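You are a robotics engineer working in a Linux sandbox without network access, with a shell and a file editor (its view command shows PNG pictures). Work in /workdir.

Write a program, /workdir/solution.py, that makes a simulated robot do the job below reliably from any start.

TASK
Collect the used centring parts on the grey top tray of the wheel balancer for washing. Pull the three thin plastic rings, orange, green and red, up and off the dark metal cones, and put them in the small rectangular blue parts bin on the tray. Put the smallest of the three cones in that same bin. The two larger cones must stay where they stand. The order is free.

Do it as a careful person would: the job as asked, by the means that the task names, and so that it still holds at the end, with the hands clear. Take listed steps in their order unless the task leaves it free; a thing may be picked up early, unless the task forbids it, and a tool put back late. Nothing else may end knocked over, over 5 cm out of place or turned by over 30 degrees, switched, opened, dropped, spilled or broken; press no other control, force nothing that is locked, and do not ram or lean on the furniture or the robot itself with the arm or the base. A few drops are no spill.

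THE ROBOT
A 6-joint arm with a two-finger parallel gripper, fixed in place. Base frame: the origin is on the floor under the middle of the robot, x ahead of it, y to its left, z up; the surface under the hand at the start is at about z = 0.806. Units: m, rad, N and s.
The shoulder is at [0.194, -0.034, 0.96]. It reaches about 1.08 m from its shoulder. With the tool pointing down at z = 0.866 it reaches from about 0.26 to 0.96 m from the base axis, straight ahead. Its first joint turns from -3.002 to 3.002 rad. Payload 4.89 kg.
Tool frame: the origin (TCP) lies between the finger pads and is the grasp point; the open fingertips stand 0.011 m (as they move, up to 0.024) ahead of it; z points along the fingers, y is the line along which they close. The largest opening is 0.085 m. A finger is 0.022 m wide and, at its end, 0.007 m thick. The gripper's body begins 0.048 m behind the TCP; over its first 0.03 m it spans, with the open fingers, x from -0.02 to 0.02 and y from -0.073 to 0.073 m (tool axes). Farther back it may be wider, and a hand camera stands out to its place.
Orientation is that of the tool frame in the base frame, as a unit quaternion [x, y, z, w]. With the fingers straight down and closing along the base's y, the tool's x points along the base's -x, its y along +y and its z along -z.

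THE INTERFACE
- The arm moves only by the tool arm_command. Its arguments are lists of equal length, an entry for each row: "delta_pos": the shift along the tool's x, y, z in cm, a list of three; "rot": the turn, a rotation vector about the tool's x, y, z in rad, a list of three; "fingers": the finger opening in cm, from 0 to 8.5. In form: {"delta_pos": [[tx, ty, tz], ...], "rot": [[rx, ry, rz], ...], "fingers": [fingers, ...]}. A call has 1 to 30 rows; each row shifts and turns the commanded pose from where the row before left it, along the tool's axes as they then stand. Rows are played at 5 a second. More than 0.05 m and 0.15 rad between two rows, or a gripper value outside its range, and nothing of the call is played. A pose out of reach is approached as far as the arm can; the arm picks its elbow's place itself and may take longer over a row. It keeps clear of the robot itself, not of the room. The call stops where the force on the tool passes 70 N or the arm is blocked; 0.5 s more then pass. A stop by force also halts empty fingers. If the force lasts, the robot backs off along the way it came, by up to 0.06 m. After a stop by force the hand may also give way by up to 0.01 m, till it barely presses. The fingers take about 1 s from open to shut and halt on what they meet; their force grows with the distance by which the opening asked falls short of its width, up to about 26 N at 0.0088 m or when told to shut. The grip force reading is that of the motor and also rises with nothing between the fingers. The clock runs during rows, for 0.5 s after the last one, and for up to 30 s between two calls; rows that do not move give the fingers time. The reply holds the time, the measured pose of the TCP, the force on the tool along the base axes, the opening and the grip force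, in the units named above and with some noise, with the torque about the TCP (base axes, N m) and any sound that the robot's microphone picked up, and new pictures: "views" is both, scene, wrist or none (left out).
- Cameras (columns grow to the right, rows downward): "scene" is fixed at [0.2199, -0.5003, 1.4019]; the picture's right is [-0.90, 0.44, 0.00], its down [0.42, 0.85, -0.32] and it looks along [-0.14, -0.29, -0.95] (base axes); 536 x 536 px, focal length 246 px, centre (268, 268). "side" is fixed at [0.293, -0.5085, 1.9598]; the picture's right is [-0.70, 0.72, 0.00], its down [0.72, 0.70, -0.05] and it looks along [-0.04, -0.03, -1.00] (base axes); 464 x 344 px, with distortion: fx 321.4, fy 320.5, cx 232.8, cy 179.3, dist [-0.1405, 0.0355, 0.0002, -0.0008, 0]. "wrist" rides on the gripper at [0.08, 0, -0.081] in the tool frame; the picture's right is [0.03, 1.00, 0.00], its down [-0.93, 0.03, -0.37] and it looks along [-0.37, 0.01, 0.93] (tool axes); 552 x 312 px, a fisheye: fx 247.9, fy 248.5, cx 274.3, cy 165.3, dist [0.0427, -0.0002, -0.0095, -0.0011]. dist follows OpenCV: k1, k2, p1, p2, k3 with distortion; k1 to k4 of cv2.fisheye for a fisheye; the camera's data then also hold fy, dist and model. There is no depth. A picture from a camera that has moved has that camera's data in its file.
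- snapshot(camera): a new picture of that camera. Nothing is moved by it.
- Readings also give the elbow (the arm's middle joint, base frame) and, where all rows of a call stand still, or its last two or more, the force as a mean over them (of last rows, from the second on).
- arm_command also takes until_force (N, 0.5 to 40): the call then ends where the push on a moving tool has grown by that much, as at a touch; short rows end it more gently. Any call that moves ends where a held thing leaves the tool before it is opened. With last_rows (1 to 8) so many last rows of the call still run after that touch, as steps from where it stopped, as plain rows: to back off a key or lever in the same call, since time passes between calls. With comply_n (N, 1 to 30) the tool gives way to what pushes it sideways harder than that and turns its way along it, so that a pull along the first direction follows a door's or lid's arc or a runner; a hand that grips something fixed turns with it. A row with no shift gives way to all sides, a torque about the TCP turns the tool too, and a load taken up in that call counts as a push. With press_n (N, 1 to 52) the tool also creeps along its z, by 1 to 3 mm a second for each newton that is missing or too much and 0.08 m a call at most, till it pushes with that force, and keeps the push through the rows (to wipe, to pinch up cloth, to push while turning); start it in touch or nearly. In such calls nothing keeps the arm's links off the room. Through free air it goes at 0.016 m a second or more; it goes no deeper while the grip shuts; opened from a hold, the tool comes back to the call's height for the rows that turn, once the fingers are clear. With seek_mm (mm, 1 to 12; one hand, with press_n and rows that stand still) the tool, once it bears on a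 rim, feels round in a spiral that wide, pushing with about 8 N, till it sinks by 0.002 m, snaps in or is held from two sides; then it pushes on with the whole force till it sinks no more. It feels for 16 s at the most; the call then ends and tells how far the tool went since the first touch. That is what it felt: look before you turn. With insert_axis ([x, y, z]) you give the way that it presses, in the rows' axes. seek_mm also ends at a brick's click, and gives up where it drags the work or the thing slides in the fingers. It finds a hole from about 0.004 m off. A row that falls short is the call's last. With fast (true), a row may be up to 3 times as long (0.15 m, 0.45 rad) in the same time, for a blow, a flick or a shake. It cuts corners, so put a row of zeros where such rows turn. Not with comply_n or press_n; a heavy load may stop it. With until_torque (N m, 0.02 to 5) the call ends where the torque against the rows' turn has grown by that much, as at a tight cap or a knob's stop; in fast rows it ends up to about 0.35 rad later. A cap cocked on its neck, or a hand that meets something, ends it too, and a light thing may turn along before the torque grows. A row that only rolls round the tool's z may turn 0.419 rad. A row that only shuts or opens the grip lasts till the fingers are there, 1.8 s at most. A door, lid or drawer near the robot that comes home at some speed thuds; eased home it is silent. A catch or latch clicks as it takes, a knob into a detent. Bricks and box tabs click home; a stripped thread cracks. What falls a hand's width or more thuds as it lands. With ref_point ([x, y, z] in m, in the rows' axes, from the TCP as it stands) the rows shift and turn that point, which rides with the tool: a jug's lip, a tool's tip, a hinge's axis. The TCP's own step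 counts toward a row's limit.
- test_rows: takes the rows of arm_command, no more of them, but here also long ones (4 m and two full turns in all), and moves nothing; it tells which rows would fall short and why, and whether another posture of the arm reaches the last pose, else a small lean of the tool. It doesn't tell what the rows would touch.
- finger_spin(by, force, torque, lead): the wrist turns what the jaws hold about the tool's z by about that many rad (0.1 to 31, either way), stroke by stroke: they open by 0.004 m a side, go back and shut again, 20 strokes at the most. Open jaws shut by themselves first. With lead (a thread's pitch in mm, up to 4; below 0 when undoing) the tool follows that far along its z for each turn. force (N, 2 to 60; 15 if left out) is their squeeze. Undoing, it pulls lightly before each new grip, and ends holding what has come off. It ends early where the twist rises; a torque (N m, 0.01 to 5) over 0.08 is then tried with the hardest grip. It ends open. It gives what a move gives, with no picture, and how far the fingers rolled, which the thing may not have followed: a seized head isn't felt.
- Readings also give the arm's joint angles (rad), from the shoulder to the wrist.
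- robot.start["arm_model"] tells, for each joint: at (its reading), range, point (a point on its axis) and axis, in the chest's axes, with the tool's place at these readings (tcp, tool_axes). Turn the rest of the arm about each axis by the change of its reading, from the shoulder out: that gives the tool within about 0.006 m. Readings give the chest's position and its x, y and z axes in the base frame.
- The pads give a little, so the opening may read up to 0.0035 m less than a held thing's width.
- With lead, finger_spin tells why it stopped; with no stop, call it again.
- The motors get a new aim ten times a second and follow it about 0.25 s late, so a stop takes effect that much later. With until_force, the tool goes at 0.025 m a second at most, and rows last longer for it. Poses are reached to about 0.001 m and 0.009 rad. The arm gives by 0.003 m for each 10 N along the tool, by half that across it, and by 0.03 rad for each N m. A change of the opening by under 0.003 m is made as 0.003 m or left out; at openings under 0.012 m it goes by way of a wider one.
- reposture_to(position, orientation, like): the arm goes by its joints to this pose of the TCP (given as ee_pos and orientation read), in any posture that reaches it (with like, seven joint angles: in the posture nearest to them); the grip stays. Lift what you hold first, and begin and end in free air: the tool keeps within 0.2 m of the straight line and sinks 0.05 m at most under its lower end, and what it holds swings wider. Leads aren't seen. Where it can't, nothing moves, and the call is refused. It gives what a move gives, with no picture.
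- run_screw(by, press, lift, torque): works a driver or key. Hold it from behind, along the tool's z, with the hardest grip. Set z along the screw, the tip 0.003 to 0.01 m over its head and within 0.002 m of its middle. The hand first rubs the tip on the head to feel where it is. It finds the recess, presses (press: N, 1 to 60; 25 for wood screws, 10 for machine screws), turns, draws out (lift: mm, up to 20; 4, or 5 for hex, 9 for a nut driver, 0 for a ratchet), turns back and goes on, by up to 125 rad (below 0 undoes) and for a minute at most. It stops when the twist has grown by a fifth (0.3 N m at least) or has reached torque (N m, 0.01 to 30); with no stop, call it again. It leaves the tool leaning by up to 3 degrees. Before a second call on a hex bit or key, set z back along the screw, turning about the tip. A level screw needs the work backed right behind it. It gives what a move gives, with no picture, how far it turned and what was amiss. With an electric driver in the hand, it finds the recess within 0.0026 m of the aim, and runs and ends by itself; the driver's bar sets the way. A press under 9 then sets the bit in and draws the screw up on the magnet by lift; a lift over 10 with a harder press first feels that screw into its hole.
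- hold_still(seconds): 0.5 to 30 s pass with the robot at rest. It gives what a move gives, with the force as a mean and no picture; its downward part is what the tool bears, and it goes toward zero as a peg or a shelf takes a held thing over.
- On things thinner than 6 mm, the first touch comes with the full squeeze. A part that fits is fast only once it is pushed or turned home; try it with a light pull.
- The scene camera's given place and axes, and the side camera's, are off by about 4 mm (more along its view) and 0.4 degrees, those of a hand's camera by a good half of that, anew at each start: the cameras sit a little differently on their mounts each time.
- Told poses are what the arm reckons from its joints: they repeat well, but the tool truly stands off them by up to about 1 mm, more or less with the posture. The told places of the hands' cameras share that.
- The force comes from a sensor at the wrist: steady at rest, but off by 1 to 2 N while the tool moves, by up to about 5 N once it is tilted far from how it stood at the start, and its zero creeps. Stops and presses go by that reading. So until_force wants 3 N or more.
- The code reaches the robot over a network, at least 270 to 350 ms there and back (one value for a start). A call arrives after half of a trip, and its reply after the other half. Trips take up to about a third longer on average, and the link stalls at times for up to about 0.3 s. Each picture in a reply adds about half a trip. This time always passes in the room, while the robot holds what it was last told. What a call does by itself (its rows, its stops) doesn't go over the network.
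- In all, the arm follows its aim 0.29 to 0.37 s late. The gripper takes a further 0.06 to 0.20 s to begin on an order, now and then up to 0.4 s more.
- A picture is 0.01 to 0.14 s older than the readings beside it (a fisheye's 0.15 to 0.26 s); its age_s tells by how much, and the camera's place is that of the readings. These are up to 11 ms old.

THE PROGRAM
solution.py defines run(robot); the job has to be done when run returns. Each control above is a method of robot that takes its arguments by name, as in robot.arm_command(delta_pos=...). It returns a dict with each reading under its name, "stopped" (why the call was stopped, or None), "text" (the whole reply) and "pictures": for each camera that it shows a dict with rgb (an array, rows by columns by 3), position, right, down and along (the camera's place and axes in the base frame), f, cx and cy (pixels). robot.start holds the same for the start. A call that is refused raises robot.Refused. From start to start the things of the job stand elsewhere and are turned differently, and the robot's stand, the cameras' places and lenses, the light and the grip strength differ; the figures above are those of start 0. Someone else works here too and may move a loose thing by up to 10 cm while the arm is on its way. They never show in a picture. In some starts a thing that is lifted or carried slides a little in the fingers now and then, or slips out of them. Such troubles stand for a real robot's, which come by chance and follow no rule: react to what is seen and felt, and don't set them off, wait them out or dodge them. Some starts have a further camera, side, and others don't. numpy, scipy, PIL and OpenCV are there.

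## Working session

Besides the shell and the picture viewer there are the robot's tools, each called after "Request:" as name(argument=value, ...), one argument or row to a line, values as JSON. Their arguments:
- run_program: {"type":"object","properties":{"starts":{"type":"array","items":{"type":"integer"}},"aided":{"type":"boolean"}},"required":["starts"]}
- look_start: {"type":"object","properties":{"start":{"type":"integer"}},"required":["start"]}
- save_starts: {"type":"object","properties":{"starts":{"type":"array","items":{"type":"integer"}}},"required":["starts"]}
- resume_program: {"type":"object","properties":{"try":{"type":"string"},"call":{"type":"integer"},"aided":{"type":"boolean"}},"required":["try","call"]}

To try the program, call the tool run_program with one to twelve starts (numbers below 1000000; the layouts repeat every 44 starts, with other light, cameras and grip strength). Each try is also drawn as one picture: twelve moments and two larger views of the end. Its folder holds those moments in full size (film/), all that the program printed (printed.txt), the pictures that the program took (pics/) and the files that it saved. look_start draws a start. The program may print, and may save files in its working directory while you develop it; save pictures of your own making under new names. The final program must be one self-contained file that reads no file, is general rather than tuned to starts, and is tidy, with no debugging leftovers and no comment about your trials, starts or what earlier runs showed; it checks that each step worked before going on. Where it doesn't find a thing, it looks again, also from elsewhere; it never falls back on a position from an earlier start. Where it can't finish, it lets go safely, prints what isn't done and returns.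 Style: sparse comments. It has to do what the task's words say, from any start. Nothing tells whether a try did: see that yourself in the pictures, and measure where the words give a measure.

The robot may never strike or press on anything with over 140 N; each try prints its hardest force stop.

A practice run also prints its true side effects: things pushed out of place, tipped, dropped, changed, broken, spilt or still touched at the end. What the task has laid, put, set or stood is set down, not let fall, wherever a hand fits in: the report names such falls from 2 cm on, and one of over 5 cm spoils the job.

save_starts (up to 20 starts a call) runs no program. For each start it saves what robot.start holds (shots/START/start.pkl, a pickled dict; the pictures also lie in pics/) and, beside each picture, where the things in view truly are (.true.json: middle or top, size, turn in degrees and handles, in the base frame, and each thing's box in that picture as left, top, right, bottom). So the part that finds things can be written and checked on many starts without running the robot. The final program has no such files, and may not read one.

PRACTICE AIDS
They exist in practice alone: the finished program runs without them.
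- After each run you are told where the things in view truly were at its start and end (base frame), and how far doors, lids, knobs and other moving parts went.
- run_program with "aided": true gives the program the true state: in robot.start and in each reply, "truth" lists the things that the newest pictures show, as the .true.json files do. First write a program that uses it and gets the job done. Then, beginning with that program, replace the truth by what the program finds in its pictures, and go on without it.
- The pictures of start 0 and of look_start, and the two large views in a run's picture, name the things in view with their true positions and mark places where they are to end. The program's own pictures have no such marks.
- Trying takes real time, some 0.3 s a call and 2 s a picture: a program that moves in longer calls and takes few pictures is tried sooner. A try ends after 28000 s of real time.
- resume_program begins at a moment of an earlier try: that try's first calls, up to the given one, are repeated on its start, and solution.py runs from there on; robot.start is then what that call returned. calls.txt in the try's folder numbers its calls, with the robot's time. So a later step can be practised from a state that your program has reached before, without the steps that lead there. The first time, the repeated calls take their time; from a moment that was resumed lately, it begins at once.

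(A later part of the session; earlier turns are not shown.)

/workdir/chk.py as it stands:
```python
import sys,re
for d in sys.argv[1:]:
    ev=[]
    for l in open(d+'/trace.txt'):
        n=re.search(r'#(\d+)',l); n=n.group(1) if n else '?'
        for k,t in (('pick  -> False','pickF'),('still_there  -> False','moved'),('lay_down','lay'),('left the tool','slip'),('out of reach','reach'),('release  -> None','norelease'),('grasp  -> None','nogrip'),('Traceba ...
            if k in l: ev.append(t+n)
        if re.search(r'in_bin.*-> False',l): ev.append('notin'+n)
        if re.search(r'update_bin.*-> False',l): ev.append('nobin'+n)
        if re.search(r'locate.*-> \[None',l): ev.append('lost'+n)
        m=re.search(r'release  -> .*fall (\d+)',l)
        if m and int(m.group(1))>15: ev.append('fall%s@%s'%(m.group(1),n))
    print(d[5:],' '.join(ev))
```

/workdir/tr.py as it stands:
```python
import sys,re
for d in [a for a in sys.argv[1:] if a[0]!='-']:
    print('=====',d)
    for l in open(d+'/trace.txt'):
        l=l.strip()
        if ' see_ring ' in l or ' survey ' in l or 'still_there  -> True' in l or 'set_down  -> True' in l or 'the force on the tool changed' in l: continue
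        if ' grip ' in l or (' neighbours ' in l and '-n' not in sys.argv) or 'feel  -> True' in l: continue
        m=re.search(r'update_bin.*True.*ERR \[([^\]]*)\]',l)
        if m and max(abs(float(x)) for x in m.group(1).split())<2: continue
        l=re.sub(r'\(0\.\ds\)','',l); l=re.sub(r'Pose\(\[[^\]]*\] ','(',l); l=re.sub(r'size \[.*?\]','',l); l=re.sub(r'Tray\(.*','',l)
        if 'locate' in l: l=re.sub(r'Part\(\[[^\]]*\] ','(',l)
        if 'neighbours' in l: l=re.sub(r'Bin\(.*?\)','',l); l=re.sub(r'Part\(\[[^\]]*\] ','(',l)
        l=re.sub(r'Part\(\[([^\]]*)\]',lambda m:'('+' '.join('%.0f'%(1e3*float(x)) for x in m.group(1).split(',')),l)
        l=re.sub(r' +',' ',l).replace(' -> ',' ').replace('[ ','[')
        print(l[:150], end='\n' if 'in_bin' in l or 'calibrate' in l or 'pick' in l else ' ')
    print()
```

```bash
cd /workdir && python3 chk.py runs/028_*; grep -H "survey\|calibrate\|match_colours" runs/028_*/trace.txt | cut -c5-240; python3 - <<'E'
import pickle,glob
for d in sorted(glob.glob('runs/0[12][0-9]_*')):
    try:
        L=pickle.load(open(d+'/log.pkl','rb'))
    except Exception as e: continue
    c=list(L[0].get('pictures',{}))
    if len(c)!=3: print(d,c)
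E
```

```text
028_start107 slip18 pickF21 nobin65 slip70 pickF73 nobin75 slip82 slip92 slip102
028_start131 
028_start175 slip21 notin24
028_start45 
028_start49 nobin14
028_start52 nobin15 nobin57
028_start53 
028_start61 
028_start62 
028_start63 nobin56 slip61 pickF64 slip71 pickF78
028_start87 
028_start92 slip63 nobin66
/028_start107/trace.txt:#1 survey [] -> None ({'scene': np.float32(-8.163391), 'wrist': 0.0, 'side': np.float32(-2.316166)}, Tray(centre=array([ 0.528, -0.635,  0.81 ]), yaw=np.float64(0.07253961625877672))) (1.4s)
/028_start107/trace.txt:#7 calibrate [] -> None (array([ 0.601, -0.361,  4.292]), Tray(centre=array([ 0.527, -0.63 ,  0.814]), yaw=np.float64(0.06685058062490848))) (0.6s)
/028_start107/trace.txt:#9 match_colours [] -> None {'scene': -8.2, 'wrist': -3.6, 'side': -2.3} (0.1s)
/028_start131/trace.txt:#1 survey [] -> None ({'scene': np.float32(-3.4400768), 'wrist': 0.0, 'side': np.float32(-5.8123302)}, Tray(centre=array([ 0.425, -0.755,  0.81 ]), yaw=np.float64(6.249027591573431))) (1.4s)
/028_start131/trace.txt:#7 calibrate [] -> None (array([ 0.863,  0.851, -0.286]), Tray(centre=array([ 0.425, -0.756,  0.805]), yaw=np.float64(6.246814552125489))) (0.6s)
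/028_start131/trace.txt:#9 match_colours [] -> None {'scene': -3.4, 'wrist': 2.1, 'side': -5.8} (0.1s)
/028_start175/trace.txt:#1 survey [] -> None ({'scene': np.float32(-2.9670029), 'wrist': 0.0, 'side': np.float32(-2.3990383)}, Tray(centre=array([ 0.425, -0.757,  0.81 ]), yaw=np.float64(6.242043462848016))) (1.4s)
/028_start175/trace.txt:#7 calibrate [] -> None (array([1.156, 1.094, 3.404]), Tray(centre=array([ 0.425, -0.752,  0.804]), yaw=np.float64(6.244432668496712))) (0.6s)
/028_start175/trace.txt:#9 match_colours [] -> None {'scene': -3.0, 'wrist': -2.0, 'side': -2.4} (0.1s)
/028_start45/trace.txt:#1 survey [] -> None ({'scene': np.float32(-7.670906), 'wrist': 0.0, 'side': np.float32(-4.102482)}, Tray(centre=array([ 0.574, -0.403,  0.81 ]), yaw=np.float64(2.359012194120354))) (1.4s)
/028_start45/trace.txt:#7 calibrate [] -> None (array([ 0.764,  0.724, -0.75 ]), Tray(centre=array([ 0.563, -0.41 ,  0.819]), yaw=np.float64(2.361932433092116))) (0.6s)
/028_start45/trace.txt:#9 match_colours [] -> None {'scene': -7.7, 'wrist': -5.4, 'side': -4.1} (0.1s)
/028_start49/trace.txt:#1 survey [] -> None ({'scene': np.float32(-1.3171616), 'wrist': 0.0, 'side': np.float32(3.7779903)}, Tray(centre=array([ 0.347, -0.749,  0.81 ]), yaw=np.float64(6.19487435479699))) (1.3s)
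/028_start49/trace.txt:#7 calibrate [] -> None (array([-2.18 , -1.05 ,  2.977]), Tray(centre=array([ 0.341, -0.739,  0.807]), yaw=np.float64(6.193994466526893))) (0.6s)
/028_start49/trace.txt:#9 match_colours [] -> None {'scene': -1.3, 'wrist': 2.7, 'side': 3.8} (0.1s)
/028_start52/trace.txt:#1 survey [] -> None ({'scene': np.float32(-3.8482704), 'wrist': 0.0, 'side': np.float32(-4.1974583)}, Tray(centre=array([ 0.478, -0.669,  0.81 ]), yaw=np.float64(0.07927371121531124))) (1.4s)
/028_start52/trace.txt:#7 calibrate [] -> None (array([-0.808, -0.073, -2.733]), Tray(centre=array([ 0.482, -0.672,  0.801]), yaw=np.float64(0.07539512522118699))) (0.6s)
/028_start52/trace.txt:#9 match_colours [] -> None {'scene': -3.8, 'wrist': 0.3, 'side': -4.2} (0.1s)
/028_start53/trace.txt:#1 survey [] -> None ({'scene': np.float32(0.19015503), 'wrist': 0.0, 'side': np.float32(1.2888966)}, Tray(centre=array([ 0.469, -0.742,  0.81 ]), yaw=np.float64(0.007757225526794547))) (1.5s)
/028_start53/trace.txt:#7 calibrate [] -> None (array([-0.187, -1.2  ,  2.101]), Tray(centre=array([ 0.466, -0.735,  0.81 ]), yaw=np.float64(0.004109006117789291))) (0.6s)
/028_start53/trace.txt:#9 match_colours [] -> None {'scene': 0.2, 'wrist': 0.1, 'side': 1.3} (0.1s)
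/028_start61/trace.txt:#1 survey [] -> None ({'scene': np.float32(-5.852623), 'wrist': 0.0, 'side': np.float32(-7.740841)}, Tray(centre=array([ 0.404, -0.689,  0.81 ]), yaw=np.float64(6.235198978472412))) (1.3s)
/028_start61/trace.txt:#7 calibrate [] -> None (array([-1.988, -3.62 ,  4.662]), Tray(centre=array([ 0.403, -0.686,  0.811]), yaw=np.float64(6.234550207343498))) (0.6s)
/028_start61/trace.txt:#9 match_colours [] -> None {'scene': -5.9, 'wrist': -1.1, 'side': -7.7} (0.2s)
/028_start62/trace.txt:#1 survey [] -> None ({'scene': np.float32(0.81881714), 'wrist': 0.0, 'side': np.float32(2.227993)}, Tray(centre=array([ 0.394, -0.728,  0.81 ]), yaw=np.float64(6.226385798200054))) (1.4s)
/028_start62/trace.txt:#7 calibrate [] -> None (array([-1.922, -1.118,  1.521]), Tray(centre=array([ 0.397, -0.729,  0.81 ]), yaw=np.float64(6.231024153315044))) (0.6s)
/028_start62/trace.txt:#9 match_colours [] -> None {'scene': 0.8, 'wrist': 2.2, 'side': 2.2} (0.1s)
/028_start63/trace.txt:#1 survey [] -> None ({'scene': np.float32(-3.0864487), 'wrist': 0.0, 'side': np.float32(-4.660488)}, Tray(centre=array([ 0.526, -0.627,  0.81 ]), yaw=np.float64(0.07165839768541934))) (1.4s)
/028_start63/trace.txt:#7 calibrate [] -> None (array([-2.47 ,  1.309,  0.62 ]), Tray(centre=array([ 0.523, -0.632,  0.813]), yaw=np.float64(0.06525767806013845))) (0.7s)
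/028_start63/trace.txt:#9 match_colours [] -> None {'scene': -3.1, 'wrist': -6.1, 'side': -4.7} (0.1s)
/028_start87/trace.txt:#1 survey [] -> None ({'scene': np.float32(-1.4815121), 'wrist': 0.0, 'side': np.float32(-2.8036423)}, Tray(centre=array([ 0.424, -0.758,  0.81 ]), yaw=np.float64(6.251317689400063))) (1.4s)
/028_start87/trace.txt:#7 calibrate [] -> None (array([-0.569,  1.843, -3.875]), Tray(centre=array([ 0.427, -0.752,  0.805]), yaw=np.float64(6.2439723526108715))) (0.6s)
/028_start87/trace.txt:#9 match_colours [] -> None {'scene': -1.5, 'wrist': -2.9, 'side': -2.8} (0.1s)
/028_start92/trace.txt:#1 survey [] -> None ({'scene': np.float32(1.6156807), 'wrist': 0.0, 'side': np.float32(2.8238468)}, Tray(centre=array([ 0.482, -0.674,  0.81 ]), yaw=np.float64(6.248258919908732))) (1.3s)
/028_start92/trace.txt:#7 calibrate [] -> None (array([-0.295,  1.811, -0.061]), Tray(centre=array([ 0.475, -0.672,  0.812]), yaw=np.float64(6.238149377214025))) (0.6s)
/028_start92/trace.txt:#9 match_colours [] -> None {'scene': 1.6, 'wrist': 2.2, 'side': 2.8} (0.1s)
```

```bash
cd /workdir && python3 tr.py runs/028_start107 | cut -c1-200; df -h /workdir | tail -1
```

```text
===== runs/028_start107
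#5 feel False off [0.6 0.9 28.7]  #7 touch_floor 0.8137  #7 calibrate [] None (array([0.601, -0.361, 4.292]), 
#9 match_colours [] None {'scene': -8.2, 'wrist': -3.6, 'side': -2.3}  #13 locate [orange ring] [(t2 r28.3) [V12 V13]] ERR [1.1 -2. 2.1] tilt 180  #13 grasp Grasp((l0) o28 held (0 22 21 t0 r28.3) c0.1
#23 locate [orange ring] [(t1 r28.4) [V22 V23]] ERR [0.7 -2. 2. ] tilt 180  #23 grasp Grasp((l0) o28 held (0 -22 21 t0 r28.4) c0.18)  #29 pick True w 0.0097 F [0.14 -0.81 -1.2 ] 
#29 release Release((l0) fall 0)  #30 view_with_load V30 (-0 -22 20 t3 r28.4) w 0.0097 ERR [-2.9 2. 1.8] tilt 180  #30 release Release((l0) fall 1)  #32 feel False off [0.4 0.4 3.3]  #34 set_down None
#37 locate [green ring] [(t1 r34.2) [V36 V37]] ERR [0.5 -3.2 2.5] tilt 180  #37 grasp Grasp((l0) o28 held (0 27 21 t0 r34.2) c0.12)  #43 pick True w 0.0101 F [-5.96 -0.85 -4.78] 
#43 release Release((l0) fall 0)  #44 view_with_load V44 (-2 27 20 t2 r34.2) w 0.0097 ERR [-2.4 1.2 1.3] tilt 180  #44 release Release((l0) fall 1)  #46 feel False off [-0.2 -0.4 2.9]  #48 set_down No
#51 locate [red ring] [(t2 r37.5) [V50 V51]] ERR [-1.2 2.5 0.6] tilt 0  #51 grasp Grasp((l0) o28 held (0 31 21 t0 r37.5) c0.12)  #57 pick True w 0.0125 F [-0.19 -1.17 -1.91] 
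#57 release Release((l0) fall 0)  #58 view_with_load V58 (-2 30 20 t4 r37.5) w 0.0105 ERR [3.1 3.3 1.2] tilt 0  #58 release Release((l6) fall 1)  #60 feel False off [-1. -0.1 4.5]  #62 set_down None  
#65 locate [small cone] [(t0 r38.1) [V64 V65]] ERR [1.4 0.5 0.1] tilt 0  #65 update_bin [[V64 V65]] False Bin([0.291 -0.788 0.814] y-126 s0.953) ERR [-0.1 0.2] -0.5  #65 grasp Grasp((l0) o40 held (0 2
#75 locate [small cone] [(t0 r38.1) [V74 V75]] ERR [0.9 0.5 0.1] tilt 0 (5.3s) #75 update_bin [[V74 V75]] False Bin([0.291 -0.788 0.814] y-126 s0.953) ERR [-0.1 0.2] -0.5  #75 grasp Grasp((l0) o40 hel
#81 release Release((l0) fall 0)  #82 STOP stopped in row 13: the held thing left the tool; the commanded pose is now the measured one [0.3011, -0.6417, 0.9521] [0.3, -1.1, -1.6] #85 locate [small con
#91 release Release((l0) fall 0)  #92 STOP stopped in row 4: the held thing left the tool; the commanded pose is now the measured one [0.2866, -0.6323, 0.9513] [0.0, -0.1, -0.6] #95 locate [small cone
#101 release Release((l0) fall 0)  #102 STOP stopped in row 5: the held thing left the tool; the commanded pose is now the measured one [0.3144, -0.6586, 0.9533] [0.5, -0.4, -1.4] #105 locate [small c
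#111 release Release((l0) fall 0)  #113 view_with_load V113 (0 -26 18 t180 r38.1) w 0.0172 ERR [1.4 -1.7 0.3] tilt 3  #113 release Release((l0) fall 0)  #115 feel False off [-0.5 -0.1 25.1]  #117 shed

/dev/vda        252G  4.2G   77G   6% /
```

```bash
cd /workdir && python3 - <<'E'
import pickle
for d,rng in (('028_start107',list(range(14,22))+list(range(66,118))),('028_start63',range(57,92))):
    L=pickle.load(open('runs/'+d+'/log.pkl','rb'))
    print(d)
    for i in rng:
        r=L[i]
        if 'ee_pos' in r: print(i, r['clock'], r['ee_pos'], 'w',r['width'], 'g',r['grip_force'], 'F',r['contact_force'], (r.get('stopped') or '')[:60], r.get('sound') or '')
E
```

```text
028_start107
14 47.3 [0.2244, -0.5957, 0.9258] w 0.0281 g 0.0 F [0.7, -0.8, 0.0]  
15 49.8 [0.2253, -0.5958, 0.8996] w 0.0281 g 0.1 F [0.9, -0.7, -0.9]  
16 54.6 [0.2251, -0.596, 0.8391] w 0.0281 g 0.1 F [1.0, -1.1, -1.1]  
17 57.1 [0.2251, -0.596, 0.8392] w 0.0035 g 65.9 F [1.2, -1.4, -0.9]  
18 59.3 [0.2248, -0.5956, 0.8693] w 0.0 g 51.3 F [0.2, -1.3, -0.8] stopped in row 8: the held thing left the tool; the commande 
19 60.9 [0.2248, -0.5955, 0.8694] w 0.0 g 56.2 F [0.6, -1.3, -0.7]  
20 63.3 [0.2248, -0.5955, 0.8694] w 0.0281 g 0.0 F [0.3, -1.3, -1.0]  
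21 65.0 [0.225, -0.5956, 0.9093] w 0.0281 g 0.1 F [-0.1, -0.3, -1.2]  
66 211.8 [0.2567, -0.5229, 0.9244] w 0.0406 g 0.1 F [1.0, -1.4, 0.3]  
67 213.5 [0.2561, -0.5237, 0.9133] w 0.0406 g 0.2 F [1.0, -0.3, -0.2]  
68 218.3 [0.2565, -0.5229, 0.8541] w 0.0406 g 0.1 F [1.7, -0.8, -0.6]  
69 220.9 [0.2568, -0.5231, 0.8533] w 0.0187 g 70.1 F [1.6, -1.1, -0.5]  
70 223.4 [0.2565, -0.5232, 0.8838] w 0.0 g 21.7 F [1.0, -0.9, -1.2] stopped in row 8: the held thing left the tool; the commande 
71 225.0 [0.2566, -0.5232, 0.8837] w 0.0 g 51.1 F [1.0, -0.5, -1.3]  
72 227.3 [0.2566, -0.5232, 0.8837] w 0.0402 g 0.0 F [0.6, -1.0, -1.3]  
73 229.0 [0.2565, -0.5229, 0.9242] w 0.0402 g 0.0 F [0.9, -0.2, -1.0]  
74 231.0 [0.2618, -0.52, 0.9435] w 0.0281 g 0.0 F [1.0, -1.3, -1.4]  
75 237.3 [0.3299, -0.5572, 0.9427] w 0.0281 g 0.1 F [0.7, -0.1, -1.3]  
76 242.7 [0.3005, -0.525, 0.9249] w 0.0402 g 0.1 F [1.3, -0.5, -0.2]  
77 244.5 [0.3007, -0.5252, 0.9137] w 0.0402 g 0.1 F [0.0, -1.7, 0.2]  
78 249.3 [0.3004, -0.5252, 0.8538] w 0.0402 g 0.0 F [1.0, -0.9, -0.8]  
79 251.8 [0.3003, -0.5253, 0.854] w 0.0183 g 69.6 F [-0.1, -0.7, -1.2]  
80 254.4 [0.3011, -0.525, 0.8833] w 0.0183 g 69.5 F [0.9, -0.6, -7.0]  
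81 255.9 [0.3011, -0.5249, 0.8832] w 0.0183 g 69.9 F [1.1, -0.6, -7.1]  
82 259.8 [0.3011, -0.6417, 0.9521] w 0.0 g 55.9 F [0.3, -1.1, -1.6] stopped in row 13: the held thing left the tool; the command 
83 262.0 [0.301, -0.6417, 0.9522] w 0.0 g 55.7 F [0.6, -1.4, -1.6]  
84 264.6 [0.2662, -0.6684, 0.944] w 0.0281 g 0.2 F [1.2, -0.7, -0.4]  
85 270.2 [0.3789, -0.634, 0.9426] w 0.0281 g 0.1 F [0.0, -0.7, -1.0]  
86 275.6 [0.2872, -0.6259, 0.9247] w 0.0402 g 0.0 F [0.3, -0.7, -0.6]  
87 277.5 [0.2878, -0.6274, 0.9132] w 0.0402 g 0.0 F [0.9, -1.1, -0.5]  
88 282.2 [0.2863, -0.6273, 0.8535] w 0.0402 g 0.0 F [0.1, -0.7, 0.4]  
89 285.1 [0.2864, -0.6273, 0.8536] w 0.0187 g 69.7 F [1.1, -1.1, 0.8]  
90 287.7 [0.2861, -0.6271, 0.8835] w 0.0187 g 69.3 F [0.7, 0.1, -6.7]  
91 289.4 [0.2862, -0.6271, 0.8835] w 0.0187 g 69.8 F [0.5, 0.0, -7.0]  
92 291.1 [0.2866, -0.6323, 0.9513] w 0.0 g 44.1 F [0.0, -0.1, -0.6] stopped in row 4: the held thing left the tool; the commande 
93 293.3 [0.2867, -0.6324, 0.9512] w 0.0 g 56.1 F [-0.1, -0.1, -0.5]  
94 295.9 [0.2931, -0.6323, 0.9441] w 0.0281 g 0.1 F [0.7, -0.3, 0.0]  
95 302.1 [0.3294, -0.6884, 0.9438] w 0.0281 g 0.0 F [0.3, 0.2, -1.2]  
96 307.4 [0.315, -0.6504, 0.9249] w 0.0402 g 0.0 F [0.1, -0.3, 0.1]  
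97 309.2 [0.315, -0.6504, 0.9133] w 0.0402 g 0.0 F [1.3, -0.4, -0.1]  
98 314.0 [0.3148, -0.6512, 0.854] w 0.0402 g 0.0 F [0.9, 0.1, -0.7]  
99 316.5 [0.3149, -0.6509, 0.853] w 0.0191 g 69.4 F [0.9, 1.2, -0.4]  
100 319.0 [0.3153, -0.6515, 0.8834] w 0.0191 g 69.4 F [1.3, -1.0, -7.1]  
101 320.6 [0.3153, -0.6515, 0.8833] w 0.0191 g 69.5 F [1.4, -0.8, -7.1]  
102 322.6 [0.3144, -0.6586, 0.9533] w 0.0 g 38.2 F [0.5, -0.4, -1.4] stopped in row 5: the held thing left the tool; the commande 
103 324.5 [0.3144, -0.6587, 0.9532] w 0.0 g 55.0 F [0.6, -0.4, -1.1]  
104 327.2 [0.2891, -0.6229, 0.9436] w 0.0281 g 0.0 F [-0.1, -1.2, -1.0]  
105 333.9 [0.2808, -0.6927, 0.9439] w 0.0281 g 0.0 F [0.7, -0.2, -0.7]  
106 339.0 [0.3053, -0.6612, 0.9245] w 0.0402 g 0.0 F [0.5, -0.6, -0.8]  
107 340.9 [0.3061, -0.6619, 0.9129] w 0.0402 g 0.1 F [1.0, -0.6, -0.5]  
108 345.6 [0.3062, -0.6622, 0.8541] w 0.0402 g 0.0 F [0.7, -0.4, -0.4]  
109 348.1 [0.3061, -0.6622, 0.8542] w 0.0175 g 69.8 F [0.5, -1.1, -0.2]  
110 350.7 [0.3064, -0.6624, 0.8836] w 0.0175 g 69.8 F [-0.4, -1.1, -6.8]  
111 352.2 [0.3064, -0.6624, 0.8835] w 0.0175 g 70.3 F [-0.3, -1.5, -6.6]  
112 359.4 [0.3017, -0.7492, 0.9525] w 0.0172 g 70.1 F [0.6, -0.2, -6.0]  
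113 362.8 [0.3019, -0.7795, 0.9517] w 0.0172 g 69.5 F [0.8, -0.4, -6.4]  
114 365.0 [0.3011, -0.7805, 0.9519] w 0.0172 g 69.8 F [1.0, 0.3, -6.4]  
115 370.7 [0.3004, -0.7798, 0.8757] w 0.0172 g 70.1 F [0.6, -0.7, -5.4] stopped in row 18: the force on the tool changed by as much  
116 372.9 [0.3004, -0.7797, 0.8758] w 0.0289 g 0.1 F [-0.1, 0.0, -0.2]  
117 375.2 [0.3005, -0.7797, 0.8878] w 0.0289 g 0.1 F [-0.5, 0.2, -1.3]  
028_start63
57 193.2 [0.2552, -0.523, 0.9243] w 0.0403 g 0.0 F [0.3, -0.2, 0.2]  
58 195.2 [0.2555, -0.5239, 0.9136] w 0.0403 g 0.0 F [0.7, 0.6, 0.6]  
59 200.0 [0.2551, -0.5232, 0.8528] w 0.0403 g 0.2 F [0.8, 0.1, 0.7]  
60 202.6 [0.2551, -0.5232, 0.8531] w 0.0189 g 67.6 F [0.5, 0.4, 0.8]  
61 205.4 [0.2553, -0.5231, 0.8826] w 0.0 g 22.5 F [1.0, 0.6, 0.4] stopped in row 8: the held thing left the tool; the commande 
62 207.2 [0.2552, -0.5231, 0.8827] w 0.0 g 49.5 F [0.7, 0.6, 0.2]  
63 209.6 [0.2552, -0.5231, 0.8827] w 0.0399 g 0.0 F [0.9, 0.9, 0.3]  
64 211.4 [0.2551, -0.5232, 0.9223] w 0.0399 g 0.1 F [0.8, 0.2, -0.3]  
65 213.6 [0.289, -0.5124, 0.9454] w 0.028 g 0.1 F [0.4, 0.0, -0.2]  
66 220.1 [0.2845, -0.5916, 0.9453] w 0.028 g 0.0 F [0.1, 0.5, 0.3]  
67 226.6 [0.2896, -0.5001, 0.9249] w 0.0399 g 0.1 F [0.6, 0.2, 0.4]  
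68 228.5 [0.2901, -0.4984, 0.9126] w 0.0399 g 0.0 F [0.4, 0.2, 0.6]  
69 233.4 [0.2903, -0.4988, 0.8531] w 0.0399 g 0.1 F [0.3, -0.1, 0.4]  
70 235.8 [0.2903, -0.4988, 0.8533] w 0.0185 g 68.2 F [0.4, -0.3, 0.5]  
71 238.5 [0.29, -0.4989, 0.8797] w 0.0084 g 68.1 F [0.4, 0.1, -5.9] stopped in row 8: the held thing left the tool; the commande 
72 240.2 [0.29, -0.4988, 0.8796] w 0.0084 g 67.9 F [0.2, -0.1, -5.6]  
73 242.2 [0.29, -0.4991, 0.8781] w 0.0084 g 67.8 F [0.5, -0.1, -0.6] stopped in row 5: the force on the tool changed by as much a 
74 244.5 [0.29, -0.4991, 0.8781] w 0.0206 g 0.1 F [0.4, 0.0, 0.2]  
75 246.9 [0.2902, -0.4993, 0.8897] w 0.0206 g 0.1 F [0.5, 0.3, -0.3]  
76 248.8 [0.29, -0.4992, 0.9183] w 0.0206 g 0.0 F [0.6, 0.1, 0.0]  
77 251.3 [0.2899, -0.4991, 0.9182] w 0.0399 g 0.1 F [0.5, 0.1, 0.0]  
78 253.2 [0.29, -0.499, 0.9586] w 0.0399 g 0.0 F [0.4, 0.6, -0.1]  
79 255.6 [0.284, -0.5184, 0.9449] w 0.028 g 0.0 F [0.7, 0.3, 0.4]  
80 262.5 [0.2881, -0.5887, 0.9457] w 0.028 g 0.0 F [0.4, 0.3, 0.1]  
81 268.0 [0.288, -0.5339, 0.9238] w 0.0399 g 0.2 F [0.5, 0.5, 0.8]  
82 270.1 [0.2881, -0.5354, 0.9131] w 0.0399 g 0.1 F [0.4, 0.4, 0.6]  
83 274.9 [0.2882, -0.5349, 0.8527] w 0.0399 g 0.1 F [0.4, 0.2, 0.5]  
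84 277.6 [0.2881, -0.5349, 0.8529] w 0.0189 g 67.6 F [0.0, 0.2, 1.5]  
85 280.3 [0.2885, -0.5348, 0.8827] w 0.0185 g 67.5 F [0.2, 0.1, -5.8]  
86 282.0 [0.2885, -0.5348, 0.8827] w 0.0185 g 67.1 F [0.2, 0.1, -5.9]  
87 288.3 [0.2809, -0.7969, 0.9516] w 0.0147 g 67.7 F [0.4, 0.5, -5.4]  
88 290.8 [0.2818, -0.797, 0.9635] w 0.0147 g 67.8 F [0.3, 0.6, -5.6]  
89 297.1 [0.2812, -0.7971, 0.8829] w 0.0147 g 67.3 F [0.2, 0.3, -4.2] stopped in row 21: the force on the tool changed by as much  
90 299.2 [0.281, -0.7972, 0.8829] w 0.0252 g 0.0 F [-0.5, 2.0, 1.7]  
91 301.7 [0.2818, -0.7967, 0.8946] w 0.0252 g 0.1 F [0.2, 0.5, 0.0]  
```

View /workdir/runs/028_start107/film.png

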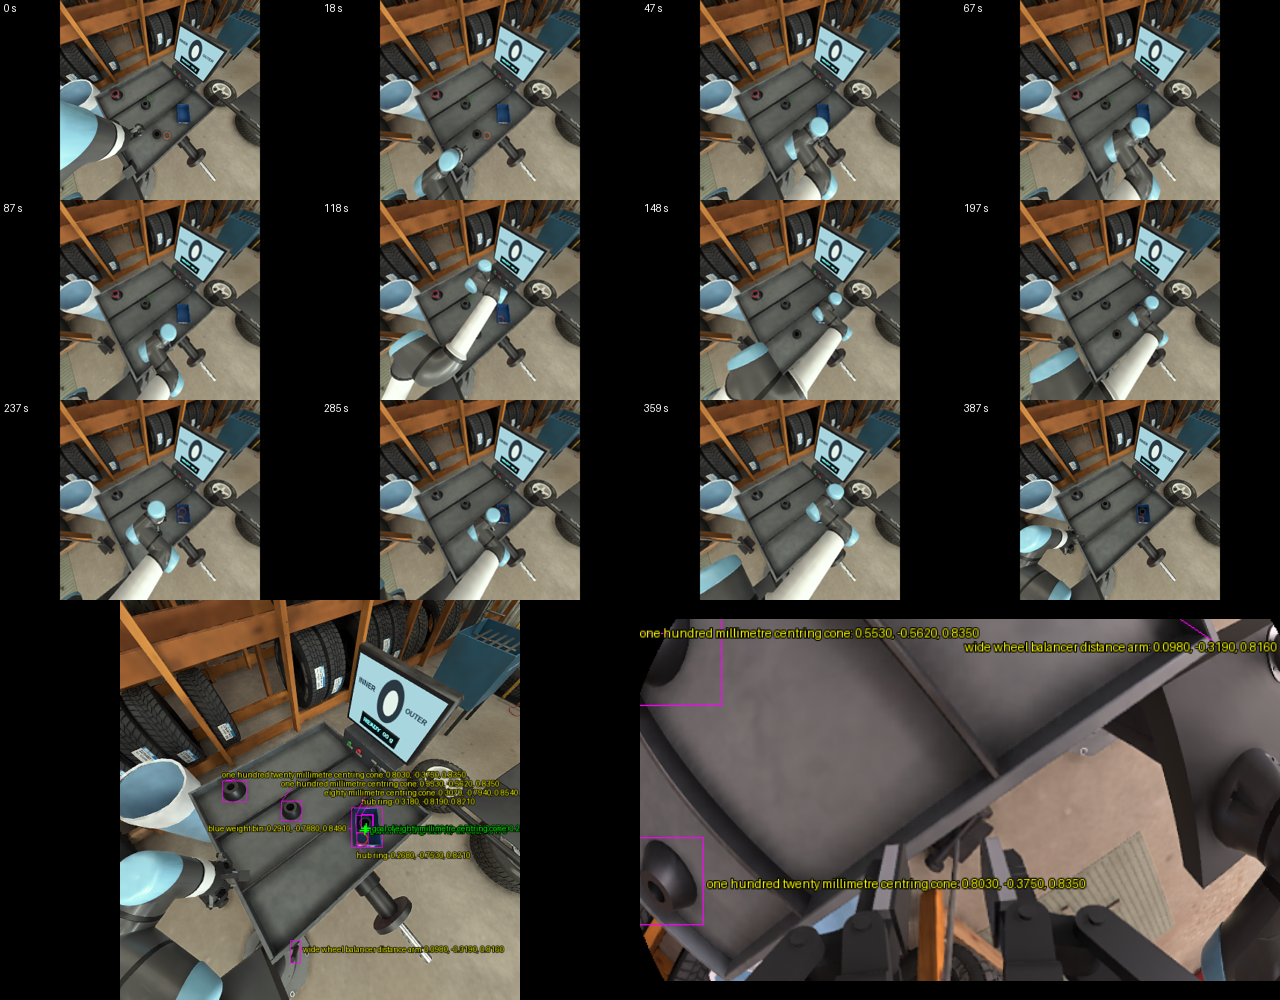

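```bash
cd /workdir && tail -4 runs/028_start107/trace.txt | cut -c1-250; python3 - <<'E'
import pickle,glob,re,os
tot={'ring':[0,0],'cone':[0,0]}
for d in sorted(glob.glob('runs/017_*')+glob.glob('runs/019_*')+glob.glob('runs/023_*')+glob.glob('runs/028_*')):
    if not os.path.exists(d+'/trace.txt'): continue
    cur=None; s=''
    for l in open(d+'/trace.txt'):
        m=re.search(r'locate \[(\w+) (\w+)\]',l)
        if m: cur=m.group(2); nm=m.group(1)[0]
        if re.search(r'grip \[0.0000\]',l) and cur: tot[cur][0]+=1; s+=' '+nm
        if 'left the tool' in l and cur: tot[cur][1]+=1; s+='!'
    if '!' in s: print(d[5:],s)
print(tot)
E
```

```text
#118 set_down  -> None  (0.0s)
 #119 update_bin [[V119]] -> True Bin([ 0.291 -0.788  0.814] y-126 s0.953) ERR [0.5 0.3] -0.6 (0.0s)
#119 in_bin [small cone] -> True Part([-0.0021, 0.0184, 0.0432] t0 r38.1)ERR [ 0.7 -2.7  2.9] tilt 15 size [0.076, 0.072, 0.043] (0.1s)
#122 see_ring [orange ring [V122] [ 0.364 -0.275  0.844] 0.0600] -> [None 0.0000]  (0.0s)
017_start17  o g r! r s
017_start21  o! o g r! r s
017_start22  o g r! r! r r s
019_start22  o g r s s! s
019_start24  o g g r! r s
019_start28  o! g r s! s
019_start33  o g r s!
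019_start34  o g r s! s! s
023_start36  o! g r s
023_start37  o! o! g r! r s
023_start40  o g r s!
023_start41  o g r! r s!! s
023_start57  o! o g r s
023_start66  o g! g r s
028_start107  o! o g r s! s! s! s! s
028_start175  o! o g r s
028_start63  o g r s! s! s
028_start92  o g r s! s
{'ring': [156, 16], 'cone': [62, 15]}
```

```bash
cd /workdir && cat > dev/noside.py <<'E'

_run2 = run
def run(robot):
    robot.start['pictures'].pop('side', None)
    _run2(robot)
E
cat src/*.py dev/wrap.py dev/noside.py > solution.py; python3 -m py_compile solution.py
```

```text
(no output)
```

Request:
run_program(
  starts=[175,14,42,43,69,20],
  aided=true,
)

```text
start 175: the program ran to its end; ended at 622 s after 167 calls; force stops 0; side effects: hub ring was let fall 5 cm into its place; picture: runs/029_start175/film.png
truly, at the start (base frame, m): hub ring middle [0.364, -0.737, 0.854], turned -84.0 degrees; blue weight bin top [0.138, -0.907, 0.809], turned 142.0 degrees; hub ring middle [0.648, -0.601, 0.854], turned 35.0 degrees; hub ring middle [0.122, -0.574, 0.854], turned 152.0 degrees; blue weight bin middle [0.138, -0.907, 0.842], turned 142.0 degrees; eighty millimetre centring cone middle [0.131, -0.569, 0.828], turned 74.0 degrees; one hundred millimetre centring cone middle [0.371, -0.738, 0.828], turned -170.0 degrees; one hundred twenty millimetre centring cone middle [0.653, -0.608, 0.828], turned -63.0 degrees; wide wheel balancer distance arm middle [0.036, -0.396, 0.809], slid to -0.0 (shut 0.0, open 0.18)
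truly, at the end (base frame, m): hub ring middle [0.171, -0.878, 0.813], turned 130.0 degrees; blue weight bin top [0.139, -0.906, 0.809], turned 142.0 degrees; hub ring middle [0.112, -0.926, 0.813], turned 128.0 degrees; hub ring middle [0.098, -0.925, 0.823], turned 88.0 degrees; blue weight bin middle [0.139, -0.906, 0.842], turned 142.0 degrees; eighty millimetre centring cone middle [0.162, -0.878, 0.84], turned 57.0 degrees; one hundred millimetre centring cone middle [0.371, -0.738, 0.828], turned -170.0 degrees; one hundred twenty millimetre centring cone middle [0.653, -0.608, 0.828], turned -63.0 degrees; wide wheel balancer clamp switch middle [0.347, -1.122, 0.866], turned to -0.0 degrees (shut 0.0, open 90.0); wide wheel balancer shaft middle [-0.128, -0.75, 0.706], turned to -0.0 degrees (shut 0.0, open 360.0)
truly, parts that move: wide wheel balancer distance arm slides from 0 (shut) to 180 (open) mm: -0 at the start, -0 to -0 on the way, -0 at the end; wide wheel balancer shaft turns from 0 (shut) to 360 (open) degrees: -0 at the start, -0 to -0 on the way, -0 at the end; wide wheel balancer clamp switch turns from 0 (shut) to 90 (open) degrees: -0 at the start, -0 to -0 on the way, -0 at the end; wide wheel balancer stop button slides from 0 (shut) to 4 (open) mm: -0 at the start, -0 to -0 on the way, -0 at the end; wide wheel balancer start button slides from 0 (shut) to 4 (open) mm: -0 at the start, -0 to -0 on the way, -0 at the end
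Not in the bin: orange ring

start 14: the program ran to its end; ended at 242 s after 74 calls; force stops 0; side effects: none; picture: runs/029_start14/film.png
truly, at the start (base frame, m): hub ring middle [0.792, 0.306, 0.808], turned -97.0 degrees; blue weight bin top [0.845, -0.032, 0.807], turned 176.0 degrees; hub ring middle [0.792, 0.44, 0.851], turned 176.0 degrees; hub ring middle [0.4, 0.028, 0.808], turned -161.0 degrees; blue weight bin middle [0.845, -0.032, 0.839], turned 176.0 degrees; eighty millimetre centring cone middle [0.476, 0.088, 0.825], turned -37.0 degrees; one hundred millimetre centring cone middle [0.877, 0.279, 0.825], turned 141.0 degrees; one hundred twenty millimetre centring cone middle [0.807, 0.448, 0.825], turned 72.0 degrees
truly, at the end (base frame, m): hub ring middle [0.834, -0.063, 0.811], turned 107.0 degrees; blue weight bin top [0.845, -0.032, 0.806], turned 176.0 degrees; hub ring middle [0.846, -0.053, 0.82], turned 66.0 degrees; hub ring middle [0.861, 0.011, 0.811], turned 109.0 degrees; blue weight bin middle [0.845, -0.032, 0.839], turned 176.0 degrees; eighty millimetre centring cone middle [0.843, -0.058, 0.846], turned -70.0 degrees; one hundred millimetre centring cone middle [0.877, 0.279, 0.825], turned 141.0 degrees; one hundred twenty millimetre centring cone middle [0.807, 0.448, 0.825], turned 72.0 degrees; wide wheel balancer start button middle [1.111, 0.367, 0.883], slid to -0.0 (shut 0.0, open 0.004); wide wheel balancer stop button middle [1.105, 0.297, 0.883], slid to -0.0 (shut 0.0, open 0.004); wide wheel balancer clamp switch middle [1.086, 0.168, 0.863], turned to -0.0 degrees (shut 0.0, open 90.0)
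truly, parts that move: wide wheel balancer start button slides from 0 (shut) to 4 (open) mm: -0 at the start, -0 to -0 on the way, -0 at the end; wide wheel balancer stop button slides from 0 (shut) to 4 (open) mm: -0 at the start, -0 to -0 on the way, -0 at the end; wide wheel balancer clamp switch turns from 0 (shut) to 90 (open) degrees: -0 at the start, -0 to -0 on the way, -0 at the end; wide wheel balancer distance arm slides from 0 (shut) to 180 (open) mm: -0 at the start, -0 to -0 on the way, -0 at the end; wide wheel balancer shaft turns from 0 (shut) to 360 (open) degrees: -0 at the start, -0 to -0 on the way, -0 at the end
The three rings and the small cone are in the bin.

start 42: the program ran to its end; ended at 232 s after 72 calls; force stops 0; side effects: none; picture: runs/029_start42/film.png
truly, at the start (base frame, m): hub ring middle [0.286, -0.668, 0.85], turned 155.0 degrees; blue weight bin top [0.049, -1.028, 0.805], turned -138.0 degrees; hub ring middle [0.602, -0.607, 0.85], turned -92.0 degrees; hub ring middle [0.06, -0.848, 0.85], turned -101.0 degrees; blue weight bin middle [0.049, -1.028, 0.838], turned -138.0 degrees; eighty millimetre centring cone middle [0.066, -0.846, 0.824], turned 178.0 degrees; one hundred millimetre centring cone middle [0.291, -0.684, 0.824], turned 76.0 degrees; one hundred twenty millimetre centring cone middle [0.593, -0.602, 0.824], turned -175.0 degrees
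truly, at the end (base frame, m): hub ring middle [0.062, -1.069, 0.809], turned -180.0 degrees; blue weight bin top [0.049, -1.028, 0.805], turned -138.0 degrees; hub ring middle [0.061, -1.06, 0.821], turned -140.0 degrees; hub ring middle [0.016, -0.993, 0.809], turned 133.0 degrees; blue weight bin middle [0.049, -1.028, 0.838], turned -138.0 degrees; eighty millimetre centring cone middle [0.058, -1.03, 0.838], turned -101.0 degrees; one hundred millimetre centring cone middle [0.291, -0.684, 0.824], turned 76.0 degrees; one hundred twenty millimetre centring cone middle [0.593, -0.602, 0.824], turned -175.0 degrees; wide wheel balancer clamp switch middle [0.242, -1.128, 0.862], turned to -0.0 degrees (shut 0.0, open 90.0); wide wheel balancer shaft middle [-0.213, -0.731, 0.702], turned to -0.0 degrees (shut 0.0, open 360.0); wide wheel balancer stop button middle [0.371, -1.146, 0.882], slid to -0.0 (shut 0.0, open 0.004)
truly, parts that move: wide wheel balancer distance arm slides from 0 (shut) to 180 (open) mm: -0 at the start, -0 to -0 on the way, -0 at the end; wide wheel balancer clamp switch turns from 0 (shut) to 90 (open) degrees: -0 at the start, -0 to -0 on the way, -0 at the end; wide wheel balancer shaft turns from 0 (shut) to 360 (open) degrees: -0 at the start, -0 to -0 on the way, -0 at the end; wide wheel balancer stop button slides from 0 (shut) to 4 (open) mm: -0 at the start, -0 to -0 on the way, -0 at the end; wide wheel balancer start button slides from 0 (shut) to 4 (open) mm: -0 at the start, -0 to -0 on the way, -0 at the end
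The three rings and the small cone are in the bin.

start 43: the program ran to its end; ended at 222 s after 72 calls; force stops 0; side effects: none; picture: runs/029_start43/film.png
truly, at the start (base frame, m): hub ring middle [0.364, -0.737, 0.854], turned -83.0 degrees; blue weight bin top [0.138, -0.907, 0.809], turned 142.0 degrees; hub ring middle [0.648, -0.601, 0.854], turned 35.0 degrees; hub ring middle [0.122, -0.574, 0.854], turned 152.0 degrees; blue weight bin middle [0.138, -0.907, 0.842], turned 142.0 degrees; eighty millimetre centring cone middle [0.131, -0.569, 0.828], turned 74.0 degrees; one hundred millimetre centring cone middle [0.371, -0.738, 0.828], turned -170.0 degrees; one hundred twenty millimetre centring cone middle [0.653, -0.608, 0.828], turned -63.0 degrees
truly, at the end (base frame, m): hub ring middle [0.104, -0.928, 0.813], turned -92.0 degrees; blue weight bin top [0.138, -0.907, 0.809], turned 142.0 degrees; hub ring middle [0.123, -0.918, 0.819], turned 44.0 degrees; hub ring middle [0.174, -0.88, 0.813], turned 166.0 degrees; blue weight bin middle [0.138, -0.907, 0.842], turned 142.0 degrees; eighty millimetre centring cone middle [0.123, -0.92, 0.847], turned 78.0 degrees; one hundred millimetre centring cone middle [0.371, -0.738, 0.828], turned -170.0 degrees; one hundred twenty millimetre centring cone middle [0.653, -0.608, 0.828], turned -63.0 degrees; wide wheel balancer clamp switch middle [0.347, -1.122, 0.866], turned to -0.0 degrees (shut 0.0, open 90.0); wide wheel balancer shaft middle [-0.128, -0.75, 0.706], turned to -0.0 degrees (shut 0.0, open 360.0); wide wheel balancer stop button middle [0.477, -1.133, 0.886], slid to -0.0 (shut 0.0, open 0.004)
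truly, parts that move: wide wheel balancer shaft turns from 0 (shut) to 360 (open) degrees: -0 at the start, -0 to -0 on the way, -0 at the end; wide wheel balancer distance arm slides from 0 (shut) to 180 (open) mm: -0 at the start, -0 to -0 on the way, -0 at the end; wide wheel balancer clamp switch turns from 0 (shut) to 90 (open) degrees: -0 at the start, -0 to -0 on the way, -0 at the end; wide wheel balancer stop button slides from 0 (shut) to 4 (open) mm: -0 at the start, -0 to -0 on the way, -0 at the end; wide wheel balancer start button slides from 0 (shut) to 4 (open) mm: -0 at the start, -0 to -0 on the way, -0 at the end
The three rings and the small cone are in the bin.

start 69: the program ran to its end; ended at 217 s after 70 calls; force stops 0; side effects: none; picture: runs/029_start69/film.png
truly, at the start (base frame, m): hub ring middle [0.511, 0.499, 0.817], turned 90.0 degrees; blue weight bin top [0.768, 0.293, 0.815], turned 167.0 degrees; hub ring middle [0.413, 0.693, 0.817], turned -56.0 degrees; hub ring middle [0.517, 0.307, 0.833], turned 139.0 degrees; blue weight bin middle [0.768, 0.293, 0.848], turned 167.0 degrees; eighty millimetre centring cone middle [0.518, 0.226, 0.833], turned 103.0 degrees; one hundred millimetre centring cone middle [0.428, 0.526, 0.833], turned -10.0 degrees; one hundred twenty millimetre centring cone middle [0.472, 0.773, 0.833], turned -155.0 degrees; wide wheel balancer distance arm middle [0.356, 0.146, 0.814], slid to -0.0 (shut 0.0, open 0.18)
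truly, at the end (base frame, m): hub ring middle [0.743, 0.259, 0.819], turned 61.0 degrees; blue weight bin top [0.769, 0.293, 0.815], turned 167.0 degrees; hub ring middle [0.746, 0.258, 0.827], turned -154.0 degrees; hub ring middle [0.801, 0.332, 0.819], turned 16.0 degrees; blue weight bin middle [0.769, 0.293, 0.848], turned 167.0 degrees; eighty millimetre centring cone middle [0.767, 0.276, 0.849], turned 104.0 degrees; one hundred millimetre centring cone middle [0.428, 0.526, 0.833], turned -10.0 degrees; one hundred twenty millimetre centring cone middle [0.472, 0.773, 0.833], turned -155.0 degrees; wide wheel balancer clamp switch middle [1.069, 0.485, 0.872], turned to -0.0 degrees (shut 0.0, open 90.0); wide wheel balancer shaft middle [0.716, -0.005, 0.712], turned to -0.0 degrees (shut 0.0, open 360.0)
truly, parts that move: wide wheel balancer distance arm slides from 0 (shut) to 180 (open) mm: -0 at the start, -0 to -0 on the way, -0 at the end; wide wheel balancer shaft turns from 0 (shut) to 360 (open) degrees: -0 at the start, -0 to -0 on the way, -0 at the end; wide wheel balancer clamp switch turns from 0 (shut) to 90 (open) degrees: -0 at the start, -0 to -0 on the way, -0 at the end; wide wheel balancer stop button slides from 0 (shut) to 4 (open) mm: -0 at the start, -0 to -0 on the way, -0 at the end
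The three rings and the small cone are in the bin.

start 20: the program ran to its end; ended at 348 s after 99 calls; force stops 0; side effects: none; picture: runs/029_start20/film.png
truly, at the start (base frame, m): hub ring middle [0.36, -0.502, 0.834], turned 59.0 degrees; blue weight bin top [0.113, -1.028, 0.81], turned 177.0 degrees; hub ring middle [0.632, -0.654, 0.854], turned 96.0 degrees; hub ring middle [0.189, -0.418, 0.831], turned -113.0 degrees; blue weight bin middle [0.113, -1.028, 0.842], turned 177.0 degrees; eighty millimetre centring cone middle [0.137, -0.407, 0.828], turned -159.0 degrees; one hundred millimetre centring cone middle [0.397, -0.519, 0.828], turned -73.0 degrees; one hundred twenty millimetre centring cone middle [0.628, -0.655, 0.828], turned 19.0 degrees; wide wheel balancer distance arm middle [-0.016, -0.382, 0.809], slid to -0.0 (shut 0.0, open 0.18)
truly, at the end (base frame, m): hub ring middle [0.102, -1.012, 0.822], turned -139.0 degrees; blue weight bin top [0.114, -1.031, 0.81], turned 176.0 degrees; hub ring middle [0.113, -1.003, 0.836], turned 55.0 degrees; hub ring middle [0.129, -0.988, 0.814], turned 14.0 degrees; blue weight bin middle [0.114, -1.031, 0.842], turned 176.0 degrees; eighty millimetre centring cone middle [0.103, -1.073, 0.841], turned -42.0 degrees; one hundred millimetre centring cone middle [0.397, -0.519, 0.828], turned -73.0 degrees; one hundred twenty millimetre centring cone middle [0.628, -0.655, 0.828], turned 19.0 degrees; wide wheel balancer clamp switch middle [0.25, -1.125, 0.866], turned to -0.0 degrees (shut 0.0, open 90.0); wide wheel balancer stop button middle [0.379, -1.145, 0.887], slid to -0.0 (shut 0.0, open 0.004); wide wheel balancer shaft middle [-0.202, -0.725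, 0.706], turned to -0.0 degrees (shut 0.0, open 360.0)
truly, parts that move: wide wheel balancer distance arm slides from 0 (shut) to 180 (open) mm: -0 at the start, -0 to -0 on the way, -0 at the end; wide wheel balancer shaft turns from 0 (shut) to 360 (open) degrees: -0 at the start, -0 to -0 on the way, -0 at the end; wide wheel balancer clamp switch turns from 0 (shut) to 90 (open) degrees: -0 at the start, -0 to -0 on the way, -0 at the end; wide wheel balancer stop button slides from 0 (shut) to 4 (open) mm: -0 at the start, -0 to -0 on the way, -0 at the end; wide wheel balancer start button slides from 0 (shut) to 4 (open) mm: -0 at the start, -0 to -0 on the way, -0 at the end
The three rings and the small cone are in the bin.
```

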